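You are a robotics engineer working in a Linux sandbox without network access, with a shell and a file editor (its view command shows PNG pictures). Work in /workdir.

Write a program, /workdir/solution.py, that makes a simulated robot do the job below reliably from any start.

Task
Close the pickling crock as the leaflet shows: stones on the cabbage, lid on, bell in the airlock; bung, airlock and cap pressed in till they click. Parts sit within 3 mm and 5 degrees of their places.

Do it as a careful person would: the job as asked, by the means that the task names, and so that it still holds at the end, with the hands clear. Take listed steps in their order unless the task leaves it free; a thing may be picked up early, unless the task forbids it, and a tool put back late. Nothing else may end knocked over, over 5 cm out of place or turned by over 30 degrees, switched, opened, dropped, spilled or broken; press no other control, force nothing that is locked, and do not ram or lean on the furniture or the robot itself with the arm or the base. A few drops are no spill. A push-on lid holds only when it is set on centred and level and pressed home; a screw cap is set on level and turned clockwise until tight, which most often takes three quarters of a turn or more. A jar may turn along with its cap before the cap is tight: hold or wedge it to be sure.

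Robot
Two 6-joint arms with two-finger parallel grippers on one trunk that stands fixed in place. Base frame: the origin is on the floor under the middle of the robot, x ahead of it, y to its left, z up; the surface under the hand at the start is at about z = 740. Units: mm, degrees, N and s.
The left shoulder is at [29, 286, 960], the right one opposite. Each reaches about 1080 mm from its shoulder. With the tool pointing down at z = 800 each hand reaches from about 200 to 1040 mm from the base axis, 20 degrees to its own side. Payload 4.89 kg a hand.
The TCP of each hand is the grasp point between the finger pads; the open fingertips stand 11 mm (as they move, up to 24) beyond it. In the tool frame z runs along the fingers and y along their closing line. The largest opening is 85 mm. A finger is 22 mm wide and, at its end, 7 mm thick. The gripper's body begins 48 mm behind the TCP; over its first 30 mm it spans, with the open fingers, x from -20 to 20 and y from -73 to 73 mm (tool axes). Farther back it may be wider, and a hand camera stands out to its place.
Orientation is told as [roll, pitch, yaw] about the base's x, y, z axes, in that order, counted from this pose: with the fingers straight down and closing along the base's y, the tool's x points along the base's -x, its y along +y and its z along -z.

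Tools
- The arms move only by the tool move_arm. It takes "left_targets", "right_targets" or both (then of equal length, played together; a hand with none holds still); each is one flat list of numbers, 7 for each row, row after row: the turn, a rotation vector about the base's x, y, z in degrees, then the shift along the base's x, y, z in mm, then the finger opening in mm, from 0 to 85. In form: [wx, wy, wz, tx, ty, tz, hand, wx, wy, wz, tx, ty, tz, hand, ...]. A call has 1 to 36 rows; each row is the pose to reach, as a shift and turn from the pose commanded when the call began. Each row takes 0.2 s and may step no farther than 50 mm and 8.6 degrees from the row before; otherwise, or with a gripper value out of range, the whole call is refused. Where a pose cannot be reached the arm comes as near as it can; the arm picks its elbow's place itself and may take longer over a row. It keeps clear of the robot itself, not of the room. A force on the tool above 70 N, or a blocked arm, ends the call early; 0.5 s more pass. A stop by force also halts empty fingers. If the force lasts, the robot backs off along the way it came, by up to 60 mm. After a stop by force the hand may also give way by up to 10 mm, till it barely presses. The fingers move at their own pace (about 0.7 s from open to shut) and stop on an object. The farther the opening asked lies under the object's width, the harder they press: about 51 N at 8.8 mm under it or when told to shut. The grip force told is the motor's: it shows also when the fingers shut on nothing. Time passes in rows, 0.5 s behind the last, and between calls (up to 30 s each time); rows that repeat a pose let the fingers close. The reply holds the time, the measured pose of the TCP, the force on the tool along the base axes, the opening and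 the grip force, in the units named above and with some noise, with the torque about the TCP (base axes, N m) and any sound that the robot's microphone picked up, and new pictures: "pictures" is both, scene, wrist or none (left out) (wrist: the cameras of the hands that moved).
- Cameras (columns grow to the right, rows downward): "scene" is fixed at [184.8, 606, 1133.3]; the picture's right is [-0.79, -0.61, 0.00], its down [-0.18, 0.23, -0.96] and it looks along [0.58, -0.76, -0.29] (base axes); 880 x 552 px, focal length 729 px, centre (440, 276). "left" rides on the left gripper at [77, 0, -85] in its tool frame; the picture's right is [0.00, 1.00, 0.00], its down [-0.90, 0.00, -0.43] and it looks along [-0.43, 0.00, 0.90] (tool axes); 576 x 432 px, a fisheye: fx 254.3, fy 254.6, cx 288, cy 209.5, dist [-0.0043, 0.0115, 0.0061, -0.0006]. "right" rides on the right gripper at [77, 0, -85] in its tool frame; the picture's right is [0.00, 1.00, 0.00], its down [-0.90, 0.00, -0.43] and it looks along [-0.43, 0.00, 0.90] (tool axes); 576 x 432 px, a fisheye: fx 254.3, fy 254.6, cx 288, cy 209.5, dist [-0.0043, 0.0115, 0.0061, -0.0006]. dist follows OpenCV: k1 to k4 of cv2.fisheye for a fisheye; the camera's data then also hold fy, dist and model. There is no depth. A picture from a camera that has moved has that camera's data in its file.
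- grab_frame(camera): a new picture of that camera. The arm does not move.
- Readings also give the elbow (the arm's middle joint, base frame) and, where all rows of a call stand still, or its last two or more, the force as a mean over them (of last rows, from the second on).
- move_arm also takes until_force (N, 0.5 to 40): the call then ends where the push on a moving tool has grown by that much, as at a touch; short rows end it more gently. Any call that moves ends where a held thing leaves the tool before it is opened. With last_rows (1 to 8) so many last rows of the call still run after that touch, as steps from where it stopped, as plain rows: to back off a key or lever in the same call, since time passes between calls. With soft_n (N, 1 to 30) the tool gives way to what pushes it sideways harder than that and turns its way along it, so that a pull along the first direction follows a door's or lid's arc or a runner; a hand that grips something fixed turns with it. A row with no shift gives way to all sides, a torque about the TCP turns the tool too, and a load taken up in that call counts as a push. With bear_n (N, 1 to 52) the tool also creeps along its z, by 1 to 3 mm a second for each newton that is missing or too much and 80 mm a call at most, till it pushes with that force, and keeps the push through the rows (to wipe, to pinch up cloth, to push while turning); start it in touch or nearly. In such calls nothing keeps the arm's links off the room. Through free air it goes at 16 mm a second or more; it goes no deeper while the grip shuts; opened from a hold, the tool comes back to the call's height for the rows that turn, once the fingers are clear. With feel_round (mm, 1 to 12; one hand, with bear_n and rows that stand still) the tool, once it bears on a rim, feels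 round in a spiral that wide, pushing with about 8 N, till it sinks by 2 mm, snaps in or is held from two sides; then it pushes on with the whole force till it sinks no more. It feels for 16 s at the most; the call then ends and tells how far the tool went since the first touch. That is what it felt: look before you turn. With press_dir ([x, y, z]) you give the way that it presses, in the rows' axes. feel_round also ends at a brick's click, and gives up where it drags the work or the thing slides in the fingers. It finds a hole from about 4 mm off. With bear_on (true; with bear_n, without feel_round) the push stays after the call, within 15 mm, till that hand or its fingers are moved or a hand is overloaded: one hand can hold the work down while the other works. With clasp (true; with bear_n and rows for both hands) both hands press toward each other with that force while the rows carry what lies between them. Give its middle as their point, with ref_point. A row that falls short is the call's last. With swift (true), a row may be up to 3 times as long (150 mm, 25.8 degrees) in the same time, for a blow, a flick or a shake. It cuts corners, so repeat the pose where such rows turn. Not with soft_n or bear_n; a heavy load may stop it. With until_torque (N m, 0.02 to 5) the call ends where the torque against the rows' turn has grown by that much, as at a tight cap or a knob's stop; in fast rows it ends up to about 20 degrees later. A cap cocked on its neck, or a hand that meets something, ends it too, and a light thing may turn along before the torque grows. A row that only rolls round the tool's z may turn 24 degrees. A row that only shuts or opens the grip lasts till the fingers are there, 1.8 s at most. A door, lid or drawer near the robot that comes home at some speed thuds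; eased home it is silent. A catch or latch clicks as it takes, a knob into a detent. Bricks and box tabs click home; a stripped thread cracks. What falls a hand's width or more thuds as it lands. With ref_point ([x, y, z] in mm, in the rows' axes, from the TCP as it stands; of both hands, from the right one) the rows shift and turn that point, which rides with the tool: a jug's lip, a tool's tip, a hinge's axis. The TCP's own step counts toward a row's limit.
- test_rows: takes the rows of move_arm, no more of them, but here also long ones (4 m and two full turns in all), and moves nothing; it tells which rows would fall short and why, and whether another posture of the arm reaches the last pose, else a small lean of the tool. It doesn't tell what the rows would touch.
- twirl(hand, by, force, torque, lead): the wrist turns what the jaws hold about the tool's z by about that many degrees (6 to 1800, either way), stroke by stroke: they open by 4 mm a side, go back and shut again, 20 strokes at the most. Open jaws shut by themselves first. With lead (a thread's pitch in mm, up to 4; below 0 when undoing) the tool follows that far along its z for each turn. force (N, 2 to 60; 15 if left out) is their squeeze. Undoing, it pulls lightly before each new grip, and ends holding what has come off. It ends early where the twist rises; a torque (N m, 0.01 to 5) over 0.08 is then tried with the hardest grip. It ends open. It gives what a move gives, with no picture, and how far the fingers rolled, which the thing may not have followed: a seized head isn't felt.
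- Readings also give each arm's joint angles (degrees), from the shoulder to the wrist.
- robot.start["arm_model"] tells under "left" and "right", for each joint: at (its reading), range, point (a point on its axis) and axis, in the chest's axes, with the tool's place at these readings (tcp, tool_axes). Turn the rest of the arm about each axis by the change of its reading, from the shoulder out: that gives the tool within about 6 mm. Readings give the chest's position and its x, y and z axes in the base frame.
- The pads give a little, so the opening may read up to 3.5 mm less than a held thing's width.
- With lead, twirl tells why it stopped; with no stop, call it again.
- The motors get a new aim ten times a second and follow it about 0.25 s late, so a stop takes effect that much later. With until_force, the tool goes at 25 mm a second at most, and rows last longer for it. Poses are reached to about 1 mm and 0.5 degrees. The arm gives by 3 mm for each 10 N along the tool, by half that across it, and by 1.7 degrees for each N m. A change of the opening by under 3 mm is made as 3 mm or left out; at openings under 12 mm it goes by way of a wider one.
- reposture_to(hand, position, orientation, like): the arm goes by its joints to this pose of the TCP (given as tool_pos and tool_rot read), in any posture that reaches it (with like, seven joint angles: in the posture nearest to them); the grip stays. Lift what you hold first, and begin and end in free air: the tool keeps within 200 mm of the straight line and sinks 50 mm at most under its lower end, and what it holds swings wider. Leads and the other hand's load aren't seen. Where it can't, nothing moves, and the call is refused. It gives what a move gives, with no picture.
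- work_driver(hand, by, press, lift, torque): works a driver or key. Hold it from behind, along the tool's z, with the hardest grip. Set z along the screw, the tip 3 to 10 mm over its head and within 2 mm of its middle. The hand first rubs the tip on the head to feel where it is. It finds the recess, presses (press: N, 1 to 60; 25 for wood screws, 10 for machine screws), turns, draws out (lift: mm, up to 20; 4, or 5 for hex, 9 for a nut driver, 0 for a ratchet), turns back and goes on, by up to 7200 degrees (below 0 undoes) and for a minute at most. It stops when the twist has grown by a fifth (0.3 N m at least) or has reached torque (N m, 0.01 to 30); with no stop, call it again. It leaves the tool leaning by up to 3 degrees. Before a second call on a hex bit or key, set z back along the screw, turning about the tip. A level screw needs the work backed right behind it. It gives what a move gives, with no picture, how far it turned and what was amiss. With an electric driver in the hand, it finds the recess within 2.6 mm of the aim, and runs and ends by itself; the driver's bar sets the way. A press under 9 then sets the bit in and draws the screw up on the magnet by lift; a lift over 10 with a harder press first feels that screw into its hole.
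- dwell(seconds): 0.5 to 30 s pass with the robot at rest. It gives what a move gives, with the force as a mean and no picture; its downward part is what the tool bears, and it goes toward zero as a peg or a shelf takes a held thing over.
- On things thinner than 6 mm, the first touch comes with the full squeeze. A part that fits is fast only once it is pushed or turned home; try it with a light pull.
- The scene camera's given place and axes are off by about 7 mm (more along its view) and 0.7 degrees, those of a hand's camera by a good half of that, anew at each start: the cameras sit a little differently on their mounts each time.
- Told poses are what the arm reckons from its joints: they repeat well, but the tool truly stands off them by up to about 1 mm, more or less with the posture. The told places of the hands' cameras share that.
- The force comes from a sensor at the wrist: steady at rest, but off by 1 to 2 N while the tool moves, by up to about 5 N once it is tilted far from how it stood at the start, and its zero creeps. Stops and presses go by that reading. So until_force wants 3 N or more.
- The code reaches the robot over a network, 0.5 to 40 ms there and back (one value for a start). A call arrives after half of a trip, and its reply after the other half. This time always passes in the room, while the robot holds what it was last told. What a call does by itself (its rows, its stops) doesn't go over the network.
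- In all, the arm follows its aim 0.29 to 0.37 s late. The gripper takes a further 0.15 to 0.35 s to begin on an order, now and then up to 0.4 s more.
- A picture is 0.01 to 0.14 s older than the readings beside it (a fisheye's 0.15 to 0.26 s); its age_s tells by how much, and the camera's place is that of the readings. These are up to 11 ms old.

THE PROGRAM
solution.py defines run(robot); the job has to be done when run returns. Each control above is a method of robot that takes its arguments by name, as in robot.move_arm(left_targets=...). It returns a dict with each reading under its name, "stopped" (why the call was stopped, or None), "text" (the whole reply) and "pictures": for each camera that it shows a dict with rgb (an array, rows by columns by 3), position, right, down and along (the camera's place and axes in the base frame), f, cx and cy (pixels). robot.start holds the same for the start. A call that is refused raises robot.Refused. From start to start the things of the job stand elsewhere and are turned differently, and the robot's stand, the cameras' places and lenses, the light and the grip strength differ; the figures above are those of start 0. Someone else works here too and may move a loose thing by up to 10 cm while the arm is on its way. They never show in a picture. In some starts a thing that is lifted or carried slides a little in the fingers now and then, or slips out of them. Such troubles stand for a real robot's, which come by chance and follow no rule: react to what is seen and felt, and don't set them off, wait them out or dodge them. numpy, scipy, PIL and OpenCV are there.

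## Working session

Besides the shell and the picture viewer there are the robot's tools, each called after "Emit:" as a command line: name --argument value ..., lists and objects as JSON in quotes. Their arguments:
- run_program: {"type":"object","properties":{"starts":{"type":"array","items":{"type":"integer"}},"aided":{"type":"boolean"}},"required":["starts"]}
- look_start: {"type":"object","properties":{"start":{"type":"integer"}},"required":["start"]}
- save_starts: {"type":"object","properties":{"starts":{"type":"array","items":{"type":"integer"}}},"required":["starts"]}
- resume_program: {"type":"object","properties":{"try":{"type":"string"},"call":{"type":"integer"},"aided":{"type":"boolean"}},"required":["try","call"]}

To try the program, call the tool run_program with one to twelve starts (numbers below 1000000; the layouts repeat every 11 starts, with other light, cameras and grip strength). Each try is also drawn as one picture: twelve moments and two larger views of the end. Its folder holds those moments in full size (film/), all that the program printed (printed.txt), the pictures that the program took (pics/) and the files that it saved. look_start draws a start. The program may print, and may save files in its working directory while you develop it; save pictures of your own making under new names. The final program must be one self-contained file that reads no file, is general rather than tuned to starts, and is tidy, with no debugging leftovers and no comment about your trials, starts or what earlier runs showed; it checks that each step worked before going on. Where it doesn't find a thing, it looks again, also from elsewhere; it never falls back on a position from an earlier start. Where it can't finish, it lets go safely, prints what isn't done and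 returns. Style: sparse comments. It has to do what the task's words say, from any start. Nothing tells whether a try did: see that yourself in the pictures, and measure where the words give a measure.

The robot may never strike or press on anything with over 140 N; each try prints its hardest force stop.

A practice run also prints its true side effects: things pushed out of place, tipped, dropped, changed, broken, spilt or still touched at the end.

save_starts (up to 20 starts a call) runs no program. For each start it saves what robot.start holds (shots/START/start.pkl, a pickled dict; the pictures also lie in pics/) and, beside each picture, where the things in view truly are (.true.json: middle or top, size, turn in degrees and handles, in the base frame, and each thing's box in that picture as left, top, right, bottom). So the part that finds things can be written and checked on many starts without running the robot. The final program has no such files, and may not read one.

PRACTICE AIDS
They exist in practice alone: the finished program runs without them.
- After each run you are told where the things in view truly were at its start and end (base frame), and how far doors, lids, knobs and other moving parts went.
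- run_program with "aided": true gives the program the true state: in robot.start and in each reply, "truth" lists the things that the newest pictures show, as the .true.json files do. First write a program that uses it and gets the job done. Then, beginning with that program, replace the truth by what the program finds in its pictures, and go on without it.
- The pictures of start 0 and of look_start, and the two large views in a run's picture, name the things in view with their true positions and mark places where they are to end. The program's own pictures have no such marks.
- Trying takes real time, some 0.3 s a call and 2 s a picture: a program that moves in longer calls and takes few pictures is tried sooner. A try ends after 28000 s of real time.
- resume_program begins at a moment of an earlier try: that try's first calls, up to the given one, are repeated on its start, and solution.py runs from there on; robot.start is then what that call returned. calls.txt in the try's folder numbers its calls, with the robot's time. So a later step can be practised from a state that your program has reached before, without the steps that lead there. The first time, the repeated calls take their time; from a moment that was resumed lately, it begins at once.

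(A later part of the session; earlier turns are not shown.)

```bash
cd /workdir && cat src/b_vision.py
```

```text
# ---------------------------------------------------------------- seeing

class View:
    """A picture of a hand's fisheye camera."""

    def __init__(self, arm, picture):
        self.arm, self.tool, self.opening = arm, arm.tool, arm.opening
        self.raw = cv2.GaussianBlur(np.asarray(picture['rgb'], np.float32), (0, 0), 0.7)
        self.focal = np.array([picture['f'], picture['fy']])
        self.centre = np.array([picture['cx'], picture['cy']])
        self.dist = picture['dist']

    @property
    def pose(self):
        return self.tool @ self.arm.mount

    @property
    def eye(self):
        return self.pose[:3, 3]

    def project(self, points):
        pose, k = self.pose, self.dist
        q = (points - pose[:3, 3]) @ pose[:3, :3]
        r = np.hypot(q[..., 0], q[..., 1]) + 1e-9
        angle = np.arctan2(r, q[..., 2])
        a2 = angle * angle
        scale = angle * (1 + a2 * (k[0] + a2 * (k[1] + a2 * (k[2] + a2 * k[3])))) / r
        return q[..., :2] * scale[..., None] * self.focal + self.centre

    def colours(self, pixels, how=cv2.INTER_LINEAR):
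        pixels = pixels.astype(np.float32)
        return cv2.remap(self.raw, pixels[..., 0], pixels[..., 1], how) * self.arm.balance

    def sees(self, points, margin=1.5):
        """Which points lie in the picture and aren't behind the hand."""
        pixels = self.project(points)
        inside = (norm(pixels - self.centre, axis=1) < 272) & (pixels[:, 1] > 4) & (pixels[:, 1] < len(self.raw) - 5)
        eye, boxes = self.arm.mount[:3, 3], hand_boxes(self.opening)
        ray = (apply(inv(self.tool), points) - eye)[:, None] + 1e-9
        a, b = (boxes[:, 0] - margin - eye) / ray, (boxes[:, 1] + margin - eye) / ray
        enter, leave = np.minimum(a, b).max(-1), np.maximum(a, b).min(-1)
        return inside & ~((enter < leave) & (enter < 1) & (leave > 0)).any(1)


def cone(vertices, eye):
    """The outline of a convex body as seen from the eye: its corners and its sides' outward normals."""
    rays = vertices - eye
    ahead = unit(unit(rays).mean(0))
    across = unit(np.cross(ahead, [0.31, 0.93, 0.17]))
    flat = rays @ np.c_[across, np.cross(ahead, across)] / np.maximum(rays @ ahead, 1)[:, None]
    corners = vertices[cv2.convexHull((100 * flat).astype(np.float32), returnPoints=False)[:, 0]]
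    normals = unit(np.cross(np.roll(corners, -1, 0) - corners, corners - eye))
    return corners, normals * np.sign((normals * (corners - corners.mean(0))).sum())


def beyond(points, eye, normals):
    """How far points lie outside a cone of sight."""
    return ((points - eye) @ normals.T).max(1)


def trace(bodies, eye, step):
    """Points and outward normals on the outline of a group of convex bodies."""
    cones = [cone(body, eye) for body in bodies]
    points, normals = [], []
    for i, (corners, sides) in enumerate(cones):
        edges = np.roll(corners, -1, 0) - corners
        run = np.r_[0, np.cumsum(norm(np.cross(edges, unit(corners - eye)), axis=1))]
        at = np.arange(step / 2, run[-1], step)
        k = np.searchsorted(run, at) - 1
        spots = corners[k] + edges[k] * ((at - run[k]) / np.diff(run)[k])[:, None]
        keep = np.ones(len(spots), bool)
        for _, other in cones[:i] + cones[i + 1:]:
            keep &= beyond(spots, eye, other) > 0.8
        points.append(spots[keep])
        normals.append(sides[k][keep])
    return np.vstack(points), np.vstack(normals)


def outlines(thing, eye):
    """A thing's edges as seen from the eye: points, outward normals, tint and vagueness in mm."""
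    kind, axis = thing.kind, thing.pose[:3, 2]
    yield *trace(thing.parts, eye, np.clip(kind.radius / 12, 1.6, 4.5)), kind.tint, 0.5
    if kind.hole and axis @ unit(eye - apply(thing.pose, [0, 0, kind.hole[1]])) > 0.3:
        radius, z, vague = kind.hole
        yield *trace([apply(thing.pose, ring(radius, z))], eye, np.clip(radius / 5, 1.8, 7)), darkness, vague
    if kind.stripe:
        radius, low, high = kind.stripe
        sides = ring(1, 0) @ thing.pose[:3, :3].T
        for z, sign in ((low, -1), (high, 1)):
            points = apply(thing.pose, ring(radius, z))
            rays = unit(eye - points)
            normals = unit(np.cross(np.cross(axis, sides), rays))
            near = (rays * sides).sum(1) > 0.3
            yield points[near], (sign * np.sign(normals @ axis)[:, None] * normals)[near], darkness, 0.5


def in_sight(view, thing, points, blockers):
    """Which points of a thing the view shows."""
    eye, keep = view.eye, view.sees(points)
    for other in blockers:
        if other.kind is CROCK and norm((other.middle - thing.middle)[:2]) < CROCK.radius:
            mouth = cone(apply(other.pose, ring(*CROCK.hole[:2])), eye)[1]
            keep &= (points[:, 2] > other.top) | (beyond(points, eye, mouth) < -3)
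        elif norm(other.middle - eye) < norm(thing.middle - eye):
            for part in other.parts:
                keep &= beyond(points, eye, cone(part, eye)[1]) > 4
    return keep


def nearest_edges(view, points, normals, tint, vague, reach):
    """For each outline point: the offset of the picture's edge, its weight, and its gradient.

    Offsets are counted in tolerances, which cover a pixel and the edge's own vagueness.
    """
    pixels = view.project(points)
    slopes = np.stack([view.project(points + 0.1 * axis) - pixels for axis in np.eye(3)], -1) / 0.1
    tangent = np.einsum('nij,nj->ni', slopes, np.cross(normals, unit(points - view.eye)))
    outward = unit(tangent[:, ::-1] * [1, -1])
    outward *= np.sign(np.einsum('ni,nij,nj->n', outward, slopes, normals))[:, None]
    gradient = np.einsum('ni,nij->nj', outward, slopes)
    tolerance = np.hypot(1.1, vague * norm(gradient, axis=1))
    reach = np.ceil(reach + np.median(tolerance) - 1.3)
    steps = np.arange(-reach - 2, reach + 2.01, 0.5)
    profile = view.colours(pixels[:, None] + steps[:, None] * outward[:, None], cv2.INTER_CUBIC)
    change = norm(profile[:, 4:-2] - profile[:, 2:-4], axis=-1)
    level = tint(profile).reshape(-1, *profile.shape[:2])
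    strength = change * np.clip(level[..., :-6] - level[..., 6:], 0, 1).max(0)
    peak = (change[:, 1:-1] >= change[:, :-2]) & (change[:, 1:-1] >= change[:, 2:])
    strength, steps = strength[:, 1:-1] * peak, steps[4:-4]
    row, k = np.arange(len(points)), (np.sqrt(strength) * (1 - 0.6 * (steps / reach) ** 2)).argmax(1)
    a, b, c = change[row, k], change[row, k + 1], change[row, k + 2]
    offset = steps[k] + 0.25 * np.clip((a - c) / (a - 2 * b + c - 1e-6), -1, 1)
    return offset / tolerance, np.clip(strength[row, k] / 2 - 0.2, 0, 1), gradient / tolerance[:, None]


def match(view, thing, reach, blockers=()):
    """Points on the thing's visible edges, their offsets, weights and gradients."""
    found = [(np.zeros((0, 3)), np.zeros(0), np.zeros(0), np.zeros((0, 3)))]
    for points, normals, tint, vague in outlines(thing, view.eye):
        keep = in_sight(view, thing, points, blockers) if len(points) else np.zeros(0, bool)
        if keep.any():
            found.append((points[keep], *nearest_edges(view, points[keep], normals[keep], tint, vague, reach)))
    return [np.concatenate(column) for column in zip(*found)]


def robust(offset, weight, reach):
    return weight / (1 + (offset / max(reach / 4.5, 0.55)) ** 2) ** 2


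def motion_rows(points, gradient, centre, axes):
    """How the edges move with shifts along and turns (degrees) about the axes through a centre."""
    return np.c_[gradient @ axes, np.radians(np.cross(points - centre, gradient) @ axes)]


def colour_share(thing, views, blockers):
    """The share of the thing's inside that shows its colour."""
    shares = [np.zeros(0)]
    for view in views:
        rim = trace(thing.parts[:1], view.eye, thing.kind.radius / 6)[0]
        points = np.vstack([rim.mean(0) + scale * (rim - rim.mean(0)) for scale in (0.55, 0.8)])
        points = points[in_sight(view, thing, points, blockers)]
        if len(points):
            hue, chroma = hue_chroma(view.colours(view.project(points)[None])[0])
            low, high, faint, _ = thing.kind.colours[0] if thing.kind.colours else (0, 0, 0, 0)
            shares.append((low - 12 < hue) & (hue < high + 12) & (chroma > 0.55 * faint) if faint else chroma < 0.09)
    return np.concatenate(shares).sum() / max(sum(map(len, shares)), 1)


def agreement(thing, views, blockers=()):
    """The share of the thing's visible edges that the pictures bear out."""
    found = [match(view, thing, 2.5, blockers) for view in views]
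    good = sum((weight * (abs(offset) < 1)).sum() for _, offset, weight, _ in found)
    coloured = min(colour_share(thing, views, blockers) / 0.7, 1) if thing.kind.plain else 1
    return coloured * good / max(sum(len(offset) for _, offset, _, _ in found), 30)


def fit(thing, views, spread, reach=8.0, axes=np.eye(3), centre=None, blockers=()):
    """The thing moved onto the pictures' edges, and their agreement.

    spread tells how far it may well be off: three shifts and three turns, along and about the axes.
    """
    fitted = Thing(thing.kind, thing.pose, thing.askew)
    centre = thing.middle if centre is None else centre
    stiffness = np.diag(1 / np.maximum(spread, 1e-3) ** 2)
    total = np.zeros(6)
    for span in np.geomspace(reach, 2.5, 6).tolist() + [2.5]:
        normal, right = stiffness.copy(), -stiffness @ total
        for view in views:
            points, offset, weight, gradient = match(view, fitted, span, blockers)
            rows = motion_rows(points, gradient, centre + axes @ total[:3], axes)
            weighted = rows.T * robust(offset, weight, span) * 40 / max(len(points), 40)
            normal += weighted @ rows
            right += weighted @ offset
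        total += np.linalg.solve(normal, right)
        fitted.pose = shift(axes @ total[:3]) @ turn(axes @ total[3:], centre) @ thing.pose
    return fitted, agreement(fitted, views, blockers)


def sliding(thing):
    """The spread of a thing at rest."""
    if thing.askew:
        return np.array([20, 20, 3, 3, 3, 20])
    return np.array([20, 20, 0, 0, 0, 20 * (not thing.kind.round or thing.rest % 180 > 0)])


def fit_askew(thing, views, blockers):
    """The best fit of a thing that may lean on others."""
    tips = [np.zeros(3)] + [turn([0, 0, yaw])[:3, 0] * 18 for yaw in range(0, 360, 60)]
    starts = [Thing(thing.kind, turn(tip, thing.middle) @ thing.pose, askew=True) for tip in tips]
    spread = np.array([15, 15, 15, 12, 12, 15])
    rough = [fit(start, views, spread, 18, blockers=blockers)[0] for start in starts]
    return max((fit(start, views, spread, 10, blockers=blockers) for start in rough), key=lambda each: each[1])


def calibrate(arm, views, things):
    """Refines where the camera sits on the hand, along with the places of the things it saw."""
    stiffness = 1 / np.r_[[5.0] * 3, [0.7] * 3, np.tile([30.0] * 3, len(things))] ** 2
    total = np.zeros(len(stiffness))
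    for reach in (18, 14, 10, 7, 5, 4, 3, 2.5, 2.5, 2.5):
        normal, right = np.diag(stiffness), -stiffness * total
        for view in views:
            for i, thing in enumerate(things):
                points, offset, weight, gradient = match(view, thing, reach)
                if (weight * (abs(offset) < reach / 2.5)).sum() < 0.45 * len(offset) and reach < 8:
                    continue
                rows = np.zeros((len(points), len(total)))
                rows[:, :6] = -motion_rows(points, gradient, view.eye, view.pose[:3, :3])
                rows[:, 6 + 3 * i:9 + 3 * i] = motion_rows(points, gradient, thing.middle, np.eye(3))[:, [0, 1, 5]]
                weighted = rows.T * robust(offset, weight, reach)
                normal += weighted @ rows
                right += weighted @ offset
        step = np.linalg.solve(normal, right)
        total += step
        arm.mount = arm.mount @ shift(step[:3]) @ turn(step[3:6])
        for thing, (x, y, yaw) in zip(things, step[6:].reshape(-1, 3)):
            thing.pose = shift([x, y, 0]) @ turn([0, 0, yaw], thing.middle) @ thing.pose


class Plan:
    """A grid over the work area, as seen from above."""
    CELL = 2.5
    CORNER = np.array([100.0, -1000.0])
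    SHAPE = (480, 800)

    @classmethod
    def cells(cls, points):
        return np.clip(np.rint((points[..., :2] - cls.CORNER) / cls.CELL).astype(int), 0, np.array(cls.SHAPE) - 1)

    @classmethod
    def points(cls, z, stride=1):
        index = np.stack(np.meshgrid(*[np.arange(0, n, stride) for n in cls.SHAPE], indexing='ij'), -1)
        return np.dstack([cls.CORNER + (index + (stride - 1) / 2) * cls.CELL, np.full(index.shape[:2], z)])

    @classmethod
    def paint(cls, grid, points, value):
        cv2.fillConvexPoly(grid, cv2.convexHull(cls.cells(points)[:, ::-1].astype(np.int32)), float(value))

    @classmethod
    def enlarge(cls, coarse):
        return cv2.resize(coarse.astype(np.float32), cls.SHAPE[::-1], interpolation=cv2.INTER_LINEAR)

    @staticmethod
    def disc(radius):
        size = 2 * int(round(radius / Plan.CELL)) + 1
        return cv2.getStructuringElement(cv2.MORPH_ELLIPSE, (size, size))


def from_above(view, z):
    """The picture laid on a level plane, and how well it shows each cell."""
    coarse = Plan.points(z, 4)
    pixels = Plan.enlarge(view.project(coarse))
    seen = view.sees(coarse.reshape(-1, 3), 4).reshape(coarse.shape[:2])
    distance = norm(coarse - view.eye, axis=-1)
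    weight = seen * (distance < 850) * (np.clip(view.eye[2] - z, 0, None) / distance) ** 3 * (400 / distance) ** 2
    return view.colours(pixels), Plan.enlarge(weight)


def table_colour(views):
    samples = []
    for view in views:
        picture, weight = from_above(view, TABLE)
        samples.append(picture[::4, ::4][weight[::4, ::4] > 0.4 * weight.max()])
    return np.median(np.vstack(samples), 0)


def likeness(kind, picture, grey):
    """How much each cell has the kind's colour; with no kind, that of the bare table."""
    hue, chroma = hue_chroma(picture)
    if kind is LEAFLET:
        return np.clip(4 * np.log((picture.max(-1).clip(0) + 15) / (grey + 15)) - 0.6, 0, 1)
    if kind and kind.colours:
        return np.max([within(hue, a, b, 7) * within(chroma, c, d, 0.04) for a, b, c, d in kind.colours], 0)
    if kind is None:
        return within(chroma, 0, 0.045, 0.03) * within(picture.mean(-1), 40, 225, 25)
    light = picture.min(-1).clip(0, 255)
    around = Plan.enlarge(cv2.medianBlur(light[2::4, 2::4].astype(np.uint8), 11))
    return np.clip(np.log((light + 15) / (around + 15)) / 0.2, 0, 1) * within(chroma, 0, 0.08, 0.04)


def evidence(kind, views, z):
    total, weights = np.zeros(Plan.SHAPE, np.float32), np.full(Plan.SHAPE, 0.003, np.float32)
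    for view in views:
        picture, weight = from_above(view, z)
        total += weight * likeness(kind, picture, view.arm.grey)
        weights += weight
    return total / weights


def footprint(kind, pose):
    """Kernels that average over a thing's plan and over a band around it."""
    size = int(norm(kind.points - kind.middle, axis=1).max() / Plan.CELL) + 8
    mask = np.zeros((2 * size + 1, 2 * size + 1), np.uint8)
    for part in [ring(76, 0)] if kind is CROCK else kind.parts:
        cells = np.rint(apply(pose, part)[:, 1::-1] / Plan.CELL + size).astype(np.int32)
        cv2.fillConvexPoly(mask, cv2.convexHull(cells), 1)
    band = cv2.dilate(mask, Plan.disc(16)) - cv2.dilate(mask, Plan.disc(4))
    return [(kernel / kernel.sum()).astype(np.float32) for kernel in (mask, band)]


def guesses(kind, views, tilt, level, allowed, count):
    """The resting poses whose plans best fit the colours, each with its score."""
    height = Thing(kind, resting(kind, tilt, [0, 0, 0])).middle[2] if tilt else kind.face
    colour = evidence(kind, views, TABLE + level + height)
    yaws = [0] if kind.round and tilt % 180 == 0 else range(0, 360, 15)
    if kind is LEAFLET:
        colour, yaws = colour ** 3, range(-40, 41, 4)
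    best, best_yaw = np.full(Plan.SHAPE, -1, np.float32), np.zeros(Plan.SHAPE)
    for yaw in yaws:
        inside, band = footprint(kind, resting(kind, tilt, [0, 0, 0], yaw))
        score = cv2.filter2D(colour, -1, inside - 0.8 * band)
        best_yaw[score > best] = yaw
        best = np.maximum(best, score)
    best *= allowed
    found = []
    while len(found) < count and best.max() > 0.2:
        i, j = np.unravel_index(best.argmax(), Plan.SHAPE)
        place = np.r_[Plan.CORNER + Plan.CELL * np.array([i, j]), TABLE + level]
        found.append((Thing(kind, resting(kind, tilt, place, best_yaw[i, j])), best[i, j]))
        cv2.circle(best, (int(j), int(i)), int(max(kind.radius, 30) / Plan.CELL), 0, -1)
    return found


def best_views(thing, views, count):
    def worth(view):
        return view.sees(apply(thing.pose, thing.kind.points)).mean() ** 3 / norm(thing.middle - view.eye)
    return sorted(views, key=worth, reverse=True)[:count]


def search(kind, views, rests, blockers):
    """Things of a kind that the pictures may show, with their agreements, the likeliest first.

    rests tells how it may rest: each a tilt, a level and the cells allowed.
    """
    found = []
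    for tilt, level, allowed in rests:
        for guess, colour in guesses(kind, views, tilt, level, allowed, 1 if level else 3):
            chosen = best_views(guess, views, 2 if all(view.arm.calibrated for view in views) else 1)
            reach = np.clip(2500 / norm(guess.middle - chosen[0].eye), 6, 16)
            for yaw in (0, 180) if tilt % 180 else (0,):
                start = Thing(kind, turn([0, 0, yaw], guess.middle) @ guess.pose)
                thing, agree = fit(start, chosen, sliding(start), reach, blockers=blockers)
                found.append((agree + 0.3 * colour - 0.06 * (tilt == 180), thing, agree))
    return [(thing, agree) for _, thing, agree in sorted(found, key=lambda each: -each[0])]
```

```bash
cd /workdir && cat src/c_arm.py
```

```text
# ---------------------------------------------------------------- moving

class Heights:
    """How high the things stand over each cell, grown by margins."""

    def __init__(self, things):
        self.maps = {0: np.full(Plan.SHAPE, TABLE, np.float32)}
        parts = [part for thing in things if thing.kind is not CROCK for part in thing.parts]
        parts.sort(key=lambda part: part[:, 2].max())
        for crock in (thing for thing in things if thing.kind is CROCK):
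            parts = crock.parts + [apply(crock.pose, ring(CROCK.hole[0], STONE.seat))] + parts
        for part in parts:
            Plan.paint(self.maps[0], part, part[:, 2].max())

    def gap(self, points, margin):
        """The least height of points over whatever stands within a margin of them."""
        if margin not in self.maps:
            self.maps[margin] = cv2.dilate(self.maps[0], Plan.disc(margin))
        i, j = Plan.cells(points).T
        return (points[:, 2] - self.maps[margin][i, j]).min()


class Arm:
    def __init__(self, robot, name, readings):
        self.robot, self.name, self.readings = robot, name, readings
        self.mount, self.calibrated = CAMERA_MOUNT, False
        self.balance, self.grey = np.ones(3, np.float32), None
        self.grip = 85.0
        self.load = self.hold = None
        self.heard = ''
        model = readings['arm_model'][name]
        joints = np.array(model['point']) + readings['chest position']
        across, ahead = np.array(model['axis'][1]), np.array(model['axis'][5])
        self.base = joints[0]
        self.length = sum(norm(np.cross(joints[b] - joints[a], across)) for a, b in ((1, 3), (3, 4)))
        self.offset = (joints[5] - joints[0]) @ across
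        self.wrist = abs((joints[6] - joints[5]) @ ahead)
        self.stem = (np.array(model['tcp']) - model['point'][5]) @ np.array(model['tool_axes'][2])
        self.side = np.sign(self.base[1])
        self.home = tool_pose([self.base[0] + 430, self.base[1] + 60 * self.side, TABLE + 320], [0, 0, 0])

    def read(self, what):
        return self.readings[f'{self.name}_{what}']

    @property
    def tool(self):
        return tool_pose(self.read('tool_pos'), self.read('tool_rot'))

    @property
    def opening(self):
        return float(self.read('opening'))

    @property
    def force(self):
        return np.array(self.read('contact_force'))

    def bearing(self, point):
        return heading(point[:2] - self.base[:2])

    def posture(self, pose):
        """How strained a tool pose is, and points under the wrist and forearm; None out of reach."""
        along = pose[:3, 2]
        wrist = pose[:3, 3] - self.stem * along
        out = wrist - self.base
        if norm(out[:2]) < 260:
            return None
        azimuth = np.arctan2(out[1], out[0]) - np.arcsin(self.offset / norm(out[:2]))
        across = np.array([-np.sin(azimuth), np.cos(azimuth), 0])
        ahead = unit(np.cross(along, across))
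        knuckle = wrist - self.wrist * ahead
        forearm = knuckle - self.offset * across
        slack = self.length - norm(forearm - self.base)
        roll = abs(np.degrees(np.arctan2(-pose[:3, 1] @ ahead, -pose[:3, 0] @ ahead)))
        if not 8 < slack < 520 or roll > 165 or abs(along @ across) > 0.88:
            return None
        strain = max(0, 45 - slack) / 15 + (roll / 90) ** 2 + 2 * (along @ across) ** 2
        links = np.array([wrist, knuckle, (knuckle + forearm) / 2, forearm])
        return strain, (links[:, None] + np.vstack([ring(62, -30, 10), ring(30, -62, 6)])).reshape(-1, 3)

    def in_reach(self, pose):
        """The pose, drawn toward the middle of the arm's range as far as needed."""
        inward = unit((self.base - pose[:3, 3]) * [1, 1, 0])
        if norm((self.base - pose[:3, 3])[:2]) < 550:
            inward = -inward
        for distance in range(0, 300, 8):
            if self.posture(shift(distance * inward) @ pose):
                return shift(distance * inward) @ pose
        return pose

    def body(self, pose, cloud):
        posture = self.posture(pose)
        return np.vstack([apply(pose, cloud), posture[1]]) if posture else apply(pose, cloud)

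    def command(self, rows, **options):
        rows = [float(x) for row in rows for x in (*row, np.clip(self.grip, 0, 85))]
        self.readings = self.robot.move_arm(**{f'{self.name}_targets': rows}, **options)
        self.heard += str(self.readings.get('heard') or '')
        if self.load:
            self.load.pose = self.tool @ self.hold
        return self.readings['stopped']

    def follow(self, poses, **options):
        """Moves through poses that lie a row apart, and tells why it stopped, if it did."""
        while poses:
            start, rows = self.tool, []
            for pose in poses[:34]:
                rotation = turn_between(start, pose)
                if norm(rotation) > 150:
                    break
                rows.append(np.r_[rotation, (pose - start)[:3, 3]])
            poses = poses[len(rows):]
            stopped = self.command(rows + rows[-1:], **options)
            if stopped:
                return stopped
        return None

    def straight(self, goal, step=20.0, **options):
        start = self.tool
        way, rotation = (goal - start)[:3, 3], turn_between(start, goal)
        count = int(max(norm(way) / step, norm(rotation) / 6)) + 1
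        return self.follow([shift(way * s) @ turn(rotation * s, start[:3, 3]) @ start
                            for s in np.arange(1, count + 1) / count], **options)

    def nudge(self, way):
        return self.command([np.r_[0, 0, 0, way]] * 3)

        self.grip = opening
        self.command([np.zeros(6)] * 3)

    def travel(self, goal, heights):
        """Goes to a pose over everything on the way; a load stays low where it can."""
        cloud = hand_points(max(self.opening, self.grip))
        if self.load:
            cloud = np.vstack([cloud, apply(self.hold, self.load.kind.points)])
        ends = []
        for pose in (self.tool, goal):
            angles, bearing = tool_angles(pose), self.bearing(pose[:3, 3]) + 10 * self.side
            ends.append(np.r_[pose[:3, 3], angles[:2], bearing + wrap(angles[2] - bearing)])
        span = ends[1] - ends[0]
        count = int(max(norm(span[:2]) / 20, norm(span[3:]) / 6)) + 2
        way = np.linspace(ends[0], ends[1], count)
        clear, level = (18, 45) if self.load else (25, 75)
        for spot in way:
            for _ in range(2):
                body = self.body(tool_pose(spot[:3], spot[3:]), cloud)
                need = spot[2] + max(clear - heights.gap(body, 35), TABLE + level - body[:, 2].min())
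                spot[2] = need if self.load else max(need, spot[2])
                spot[:3] = self.in_reach(tool_pose(spot[:3], spot[3:]))[:3, 3]
        apart = abs(np.arange(count)[:, None] - np.arange(count)) * max(norm(span[:2]) / count, 5)
        way[:, 2] = (np.r_[ends[0][2], way[1:-1, 2], ends[1][2]].clip(way[:, 2]) - 1.5 * apart).max(1)
        way = np.vstack([ends[0], way, ends[1]])
        steps = np.diff(way, axis=0)
        pace = np.maximum(norm(steps[:, :3], axis=1) / (32 if self.load else 44), norm(steps[:, 3:], axis=1) / 6.5)
        run = np.r_[0, np.cumsum(pace + 1e-6)]
        speeds = np.ones(int(np.ceil(run[-1])) + 1)
        speeds[[0, -1]] = 0.5
        marks = np.cumsum(speeds) / speeds.sum() * run[-1]
        rows = np.array([np.interp(marks, run, column) for column in way.T]).T
        return self.follow([tool_pose(row[:3], row[3:]) for row in rows])

    def lower(self, depth, force, aside=(0, 0), slow=7.0):
        """Goes down till a touch, slowly over the last part; tells whether it touched."""
        fast = max(depth - slow, 0)
        marks = np.r_[np.linspace(0, fast, int(np.ceil(fast / 3.5)) + 1)[1:], np.arange(fast + 1, depth + 1, 1.0)]
        start = self.tool
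        return self.follow([shift([*aside, -z]) @ start for z in marks], until_force=force)

    def press(self, most):
        """Pushes down in steps, giving way sideways, till a click or a force; then eases off."""
        self.heard = ''
        self.nudge([0, 0, 0])
        rest, start = self.force, self.tool[2, 3]
        for _ in range(15):
            stopped = self.nudge(np.r_[np.clip(0.15 * (self.force - rest)[:2], -0.6, 0.6), -3.0])
            clicked = 'snap' in self.heard or 'click' in self.heard
            if clicked or stopped or (self.force - rest)[2] > most or start - self.tool[2, 3] > 6:
                break
        for _ in range(4):
            if (self.force - rest)[2] > 3:
                self.nudge([0, 0, 0.5 * (self.force - rest)[2]])
        return clicked

    def look(self):
        return View(self, self.robot.grab_frame(camera=self.name)['pictures'][self.name])
```

```bash
cd /workdir && sed -n 1,340p src/d_job.py
```

```text
# ---------------------------------------------------------------- choosing grasps

@dataclass
class Move:
    """An arm takes a thing, holding it at a pose in the tool frame, and brings it to a goal."""
    cost: float
    arm: Arm
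    hold: np.ndarray
    opening: float
    goal: np.ndarray = None
    final: bool = True


@lru_cache(maxsize=None)
def pad_place(kind, angle, tilts, clear):
    """Where the fingertips best sit, from the pinch point, and how long a line the pads then hold.

    The fingers point at an angle to the thing's axis, and clear what it rests on at each of the tilts.
    """
    across, _, along = tool_pose([0, 0, 0], [0, -angle, 0])[:3, :3].T
    tips = box(np.arange(-24, 24, 0.5), [0], np.arange(-24, 24, 0.5))
    for tilt in np.radians(tilts):
        up = np.array([-np.sign(angle) * np.sin(tilt), 0, np.cos(tilt)])
        level = (kind.points @ up).min() if tilt else kind.floor
        tips = tips[(tips + kind.pinch) @ up - PAD_HALF * abs(across @ up) >= level + clear]
    line = box([0], [0], np.arange(kind.floor + 0.5, kind.height) - kind.pinch[2])[:, None] - tips
    behind, aside = -line @ along, abs(line @ across)
    held = (np.clip((PAD_HALF - aside) / 5, 0, 1) * np.clip(behind / 3, 0, 1) * (behind < 24)).sum(0)
    best = (np.minimum(held, 18) - 0.15 * norm(tips - 10 * along, axis=1)).argmax()
    return tips[best], held[best]


def grasps(thing, goal_tilt):
    """Ways to pinch a thing that is to be put at a tilt: its pose in the tool frame, the width held, a cost."""
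    kind, rest = thing.kind, thing.rest
    if rest % 180:
        down = heading(-thing.pose[2, :3])
        ways = [(down, rest), (down + 180, -rest)]
    else:
        ways = [(roll, rest) for roll in range(0, 360, 15 if kind.round else 90)]
    for roll, tilt in ways:
        endwise = not kind.round and roll % 180 > 0
        width = 38 if endwise else kind.width
        for lean in (-55, -48, -40, -30, -15, 0, 15, 30, 38) if rest else (0, 8, 16, 24, 32):
            angle = wrap(lean + tilt)
            for clear, extra in ((1.8, 0), (9, 2))[:1 + (kind is AIRLOCK)]:
                tip, held = pad_place(kind, angle, (rest, goal_tilt), clear)
                tool = shift(kind.pinch) @ spin(roll) @ aimed(tip, [0, 0, fingertip(width)], 0, angle)
                if held > 4:
                    yield inv(tool), width, extra + 3 * endwise + 0.7 * max(7 - held, 0) + (lean / 22) ** 2 * (not rest)


def stance_cost(arm, tool, cloud, heights, rise):
    """The cost of a hand's pose for reach and for room; None where it can't be taken."""
    if tool[2, 2] > -0.5:
        return None
    low, high = arm.posture(tool), arm.posture(raised(tool, rise))
    if not low or not high:
        return None
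    body = np.vstack([apply(tool, cloud), low[1]])
    if heights.gap(body, 0) < 0.5 or low[1][:, 2].min() < TABLE + 25:
        return None
    tight = sum(cost for margin, cost in ((3, 8), (10, 4), (22, 1.5)) if heights.gap(body, margin) < 0.5)
    return max(low[0], high[0]) + tight


def hover(thing, tool, opening):
    """The tool pose from which the hand looks at a thing, drawn back from its grasp till it is clear."""
    back = UP - tool[:3, 1] * tool[2, 1]
    rise = thing.top + 14 - apply(tool, hand_points(opening))[:, 2].min()
    return shift(back * rise / back[2]) @ tool


def pickups(thing, goal_tilt, arms, heights):
    moves = []
    for hold, width, cost in grasps(thing, goal_tilt):
        tool = thing.pose @ inv(hold)
        cost += 6 * sum(norm((tool - old)[:3, 3]) < 25 and norm(turn_between(tool, old)) < 25 for old in thing.balked)
        for arm in arms:
            ways = []
            for play, extra in ((22, 0), (12, 1.5), (7, 4)):
                stance = stance_cost(arm, tool, hand_points(width + play), heights, 50)
                if stance is not None:
                    ways.append(Move(cost + extra + stance, arm, hold, width + play))
                    if stance < 1.5:
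                        break
            moves += sorted(ways, key=lambda move: move.cost)[:1]
    return sorted(moves, key=lambda move: move.cost)


def cheapest(picks, goals, heights, rise):
    """The cheapest pairing of a pickup with a goal; goals are (pose, cost), and seats cost nothing."""
    best = None
    for pick in picks:
        if best and pick.cost >= best.cost:
            break
        cloud = hand_points(pick.opening)
        for goal, extra in goals:
            if abs(goal[2, 2]) < 0.9:
                goal = goal @ spin(heading(-goal[2, :3]) - heading(pick.hold[2, :3]))
            tool = goal @ inv(pick.hold)
            stance = stance_cost(pick.arm, tool, cloud, heights, rise)
            if stance is None:
                continue
            cost = pick.cost + extra + stance + 2 * (1 + tool[2, 2]) + 3 * (tool[2, 0] > 0.3) * (extra == 0)
            if not best or cost < best.cost:
                best = Move(cost, pick.arm, pick.hold, pick.opening, goal, final=extra == 0)
    return best


# ---------------------------------------------------------------- the job

class Job:
    def __init__(self, robot):
        self.arms = [Arm(robot, name, robot.start) for name in ('left', 'right')]
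        self.crock, self.leaflet, self.holder, self.lid = Thing(CROCK), Thing(LEAFLET), Thing(HOLDER), Thing(LID)
        self.stones = [Thing(STONE), Thing(STONE)]
        self.steps = self.stones + [self.lid] + [Thing(kind) for kind in (BUNG, AIRLOCK, BELL, CAP)]
        self.things = [self.leaflet, self.crock, self.lid] + self.stones + [self.holder] + self.steps[3:]
        self.table = np.ones(Plan.SHAPE, np.float32)
        self.bare = np.zeros(Plan.SHAPE, np.float32)

    def others(self, *left_out):
        return [thing for thing in self.things if thing.pose is not None and thing not in left_out]

    def nearest_arm(self, place):
        return min(self.arms, key=lambda arm: norm((arm.base - place)[:2]))

    def go(self, arm, goal):
        for other in self.arms:
            in_the_way = (other.tool[1, 3] - goal[1, 3]) * other.side < 620
            if other is not arm and in_the_way and norm((other.tool - other.home)[:3, 3]) > 30:
                self.go(other, other.home)
        stopped = arm.travel(goal, Heights(self.others(arm.load)))
        if stopped:
            raise Retry(f'the {arm.name} arm {stopped}')

    def look_at(self, arm, point, yaw, lean, distance, gap):
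        """A picture of a point, taken with the hand a gap above everything."""
        pose = arm.in_reach(aimed(point, [15, 0, distance], arm.bearing(point) + yaw, lean))
        lack = gap - Heights(self.others()).gap(arm.body(pose, hand_points(85)), 35)
        arm.grip = 85.0
        self.go(arm, arm.in_reach(raised(pose, max(lack, 0))))
        return arm.look()

    # ------------------------------------------------------------ finding

    def overview(self, nearer=False):
        """Pictures of the whole table from both hands."""
        spots = [(640, 130, 15), (560, -160, 15), (760, -30, 22)]
        if nearer:
            spots = [(x, y, 10) for y, xs in ((230, (540, 780)), (-20, (800, 560)), (-290, (560, 780))) for x in xs]
        views = []
        for arm in self.arms:
            arm.grip = 85.0
            for x, y, lean in spots:
                place = [arm.base[0] + x - 40, arm.base[1] + (y - 110 * (arm.side > 0)) * arm.side, TABLE + 330]
                self.go(arm, arm.in_reach(tool_pose(place, [0, -lean, 0])))
                views.append(arm.look())
            if arm is self.arms[0]:
                self.go(arm, arm.home)
        return views

    def map_table(self, views):
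        """Keeps which cells are bare table, and which belong to the table at all."""
        self.bare = evidence(None, views, TABLE)
        grey = cv2.morphologyEx((self.bare > 0.5).astype(np.uint8), cv2.MORPH_OPEN, Plan.disc(40))
        outline = max(cv2.findContours(grey, cv2.RETR_EXTERNAL, cv2.CHAIN_APPROX_SIMPLE)[0], key=cv2.contourArea)
        self.table = cv2.fillConvexPoly(np.zeros(Plan.SHAPE, np.float32), cv2.convexHull(outline), 1)

    def rests(self, thing, fallen):
        """Where and how a thing can rest: tilt, level and the cells allowed."""
        def around(other, radius):
            return norm(Plan.points(0)[..., :2] - other.middle[:2], axis=-1) < radius

        kind, free = thing.kind, self.table.copy()
        for other in self.others(thing):
            for part in other.parts * int(other.foot < TABLE + 10):
                Plan.paint(free, part, 0)
        tilts = kind.rests if fallen else kind.rests[:1]
        rests = [(tilt, 0, free) for tilt in tilts]
        if kind is AIRLOCK and self.holder.pose is not None:
            rests.append((0, HOLDER.height - 22, around(self.holder, 12)))
        if fallen and thing in self.steps and self.crock.pose is not None:
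            supports = [self.holder, self.lid] + ([] if self.lid.done else [self.crock] + self.stones)
            for other in (other for other in self.others(thing) if other in supports):
                level, radius = other.foot - TABLE + other.kind.face, other.kind.radius + kind.radius / 2
                rests += [(tilt, level, around(other, radius)) for tilt in tilts]
            rests += [(0, STONE.seat, around(self.crock, 60))] * (kind is STONE)
        return rests

    def blockers(self, thing):
        return [other for other in self.others(thing) if other is self.crock and thing.kind is not LEAFLET]

    def identify(self, thing, views):
        found = search(thing.kind, views, self.rests(thing, False), self.blockers(thing))
        least = {LEAFLET: 0.25, CROCK: 0.35}.get(thing.kind, SEEN + 0.05)
        thing.pose = next((seen.pose for seen, agree in found if agree > least), None)

    def survey(self):
        views = self.overview()
        for arm in self.arms:
            colour = table_colour([view for view in views if view.arm is arm])
            arm.grey, arm.balance = colour.mean(), (colour.mean() / colour).astype(np.float32)
        self.map_table(views)
        for thing in self.things[:6]:
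            self.identify(thing, views)
        for arm in reversed(self.arms):
            self.calibrate(arm, [view for view in views if view.arm is arm])
        for thing in self.things:
            thing.pose = None
        for thing in self.things:
            self.identify(thing, views)
        for thing in self.things:
            if thing.pose is None and thing not in (self.leaflet, self.holder):
                self.relocate(thing)

    def calibrate(self, arm, wide_views):
        """Looks at one thing from several sides to learn where the camera sits."""
        marks = [thing for thing in self.others() if thing.kind in (LID, STONE, HOLDER)]
        marks.sort(key=lambda thing: norm((thing.middle - arm.base)[:2]) - 120 * (thing.kind is LID))
        for mark in marks[:3]:
            views = [self.look_at(arm, mark.middle, *way, 25)
                     for way in ((-60, 0, 130), (0, 28, 130), (60, 0, 130), (0, 0, 210))]
            arm.mount = CAMERA_MOUNT
            near = [Thing(thing.kind, thing.pose) for thing in marks if norm(thing.middle - mark.middle) < 450]
            calibrate(arm, views + wide_views, near)
            closest = min(near, key=lambda thing: norm(thing.middle - mark.middle))
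            if min(agreement(closest, [view]) for view in views) > 0.6:
                arm.calibrated = True
                return
        raise GiveUp(f'the {arm.name} camera could not be calibrated')

    def examine(self, thing, place, rests, yaw):
        """The likeliest sighting of a thing in close pictures of a place, and its agreement."""
        def is_new(seen):
            return all(norm(seen.middle - other.middle) > 14 for other in self.others(thing))

        arm, point, blockers = self.nearest_arm(place), np.r_[place[:2], TABLE + 30], self.blockers(thing)
        views = [self.look_at(arm, point, yaw + side, lean, 170, 70) for side, lean in ((-55, 0), (0, 25), (55, 0))]
        found = [each for each in search(thing.kind, views, rests, blockers) if is_new(each[0])]
        if found and found[0][1] < 0.8 and thing in self.steps and not thing.done:
            leaning = [fit_askew(seen, views, blockers) for seen, _ in found[:4]]
            leaning = [each for each in leaning if is_new(each[0]) and each[1] > found[0][1] + 0.12]
            found = sorted(leaning, key=lambda each: -each[1]) + found
        return found[0] if found else (None, 0)

    def locate(self, thing, rests):
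        """Looks for a thing round its last place, then all over the table; each lead is seen from close by."""
        for stage, yaw in enumerate((0, 20, -20)):
            leads, looked = self.others(*(other for other in self.things if other is not thing)), []
            if stage:
                found = search(thing.kind, self.overview(nearer=stage == 2), rests, self.blockers(thing))
                leads = [seen for seen, _ in found]
            while leads and len(looked) < 4:
                place = leads.pop(0).middle
                if all(norm((place - old)[:2]) > 60 for old in looked):
                    looked.append(place)
                    seen, agree = self.examine(thing, place, rests, yaw)
                    if agree > SEEN + 0.1 and norm((seen.middle - place)[:2]) <= 80:
                        return seen
                    leads = [seen] * int(agree > 0.3) + leads
        raise GiveUp(f'the {thing.kind.name} was not found')

    def relocate(self, thing):
        seen = self.locate(thing, self.rests(thing, True))
        thing.pose, thing.askew = seen.pose, seen.askew

    def refresh(self, thing, view, reach=10.0):
        """Measures a resting thing anew; False if it isn't where it was."""
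        blockers = [view.arm.load] if view.arm.load else []
        if thing.kind is not CROCK and thing.foot < self.crock.top - 20:
            blockers.append(self.crock)
        fitted, agree = fit(thing, [view], sliding(thing), reach, blockers=blockers)
        if norm(fitted.middle - thing.middle) > 3:
            fitted, agree = fit(fitted, [view], sliding(thing), reach, blockers=blockers)
        if agree > SEEN:
            thing.pose = fitted.pose
        return agree > SEEN

    def base(self):
        return self.lid if self.lid.done else self.crock

    def built(self):
        return [thing for thing in self.others() if thing.done or thing is self.crock]

    def refresh_base(self, view):
        """Measures the crock, by its lid once that is on; False if it isn't where it was."""
        base = Thing(self.base().kind, self.base().pose)
        found = self.refresh(base, view)
        if found:
            self.move_built(base)
        return found

    def move_built(self, base):
        way = shift((base.middle - self.base().middle) * [1, 1, 0])
        for thing in self.built():
            thing.pose = way @ thing.pose

    def view_crock(self, arm):
        """A picture of the crock from above; it is looked for if it has been moved."""
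        for _ in range(3):
            base = self.base()
            top = np.r_[base.middle[:2], max(thing.top for thing in self.built())]
            poses = [aimed(top, [25, 0, 100], arm.bearing(top) - 8, lean) for lean in (0, 10, 20, 30)]
            arm.grip = 85.0
            self.go(arm, next((pose for pose in poses if arm.posture(pose)), arm.in_reach(poses[-1])))
            view = arm.look()
            if self.refresh_base(view):
                return view
            self.move_built(self.locate(base, [(0, base.kind.seat, self.table)]))
        raise GiveUp('the crock was not found')

    def seen_in_seat(self, thing, view):
        """Whether a thing shows at or near its seat; it keeps the pose in which it was seen."""
        kind = thing.kind
        seat = Thing(BELL_TOP if kind is BELL else kind, self.seat_near(thing, thing.pose))
        spread = np.array([3, 3, 0, 0, 0, 5 * (not kind.round)])
        seen, agree = fit(seat, [view], spread, 8, blockers=[self.crock] * (kind is STONE))
        if agree > SEEN + 0.1:
            thing.pose, thing.askew = seen.pose, False
        return agree > SEEN + 0.1

    def sits_well(self, thing):
        seat = self.seat_near(thing, thing.pose)
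        off = norm(thing.middle - apply(seat, thing.kind.middle))
        return off < thing.kind.play and norm(turn_between(seat, thing.pose)) < 3.5

    # ------------------------------------------------------------ planning

    def seats(self, thing):
        """The poses that a thing may have in the closed crock."""
        place = shift(np.r_[self.base().pose[:2, 3], TABLE + thing.kind.seat])
        for other in self.stones:
            if thing.kind is STONE and other is not thing and other.done:
                return [place @ spin(heading(other.pose[:3, 0]) + 180)]
        return [place @ spin(yaw) for yaw in range(0, 360, 15)]

    def seat_near(self, thing, pose):
```

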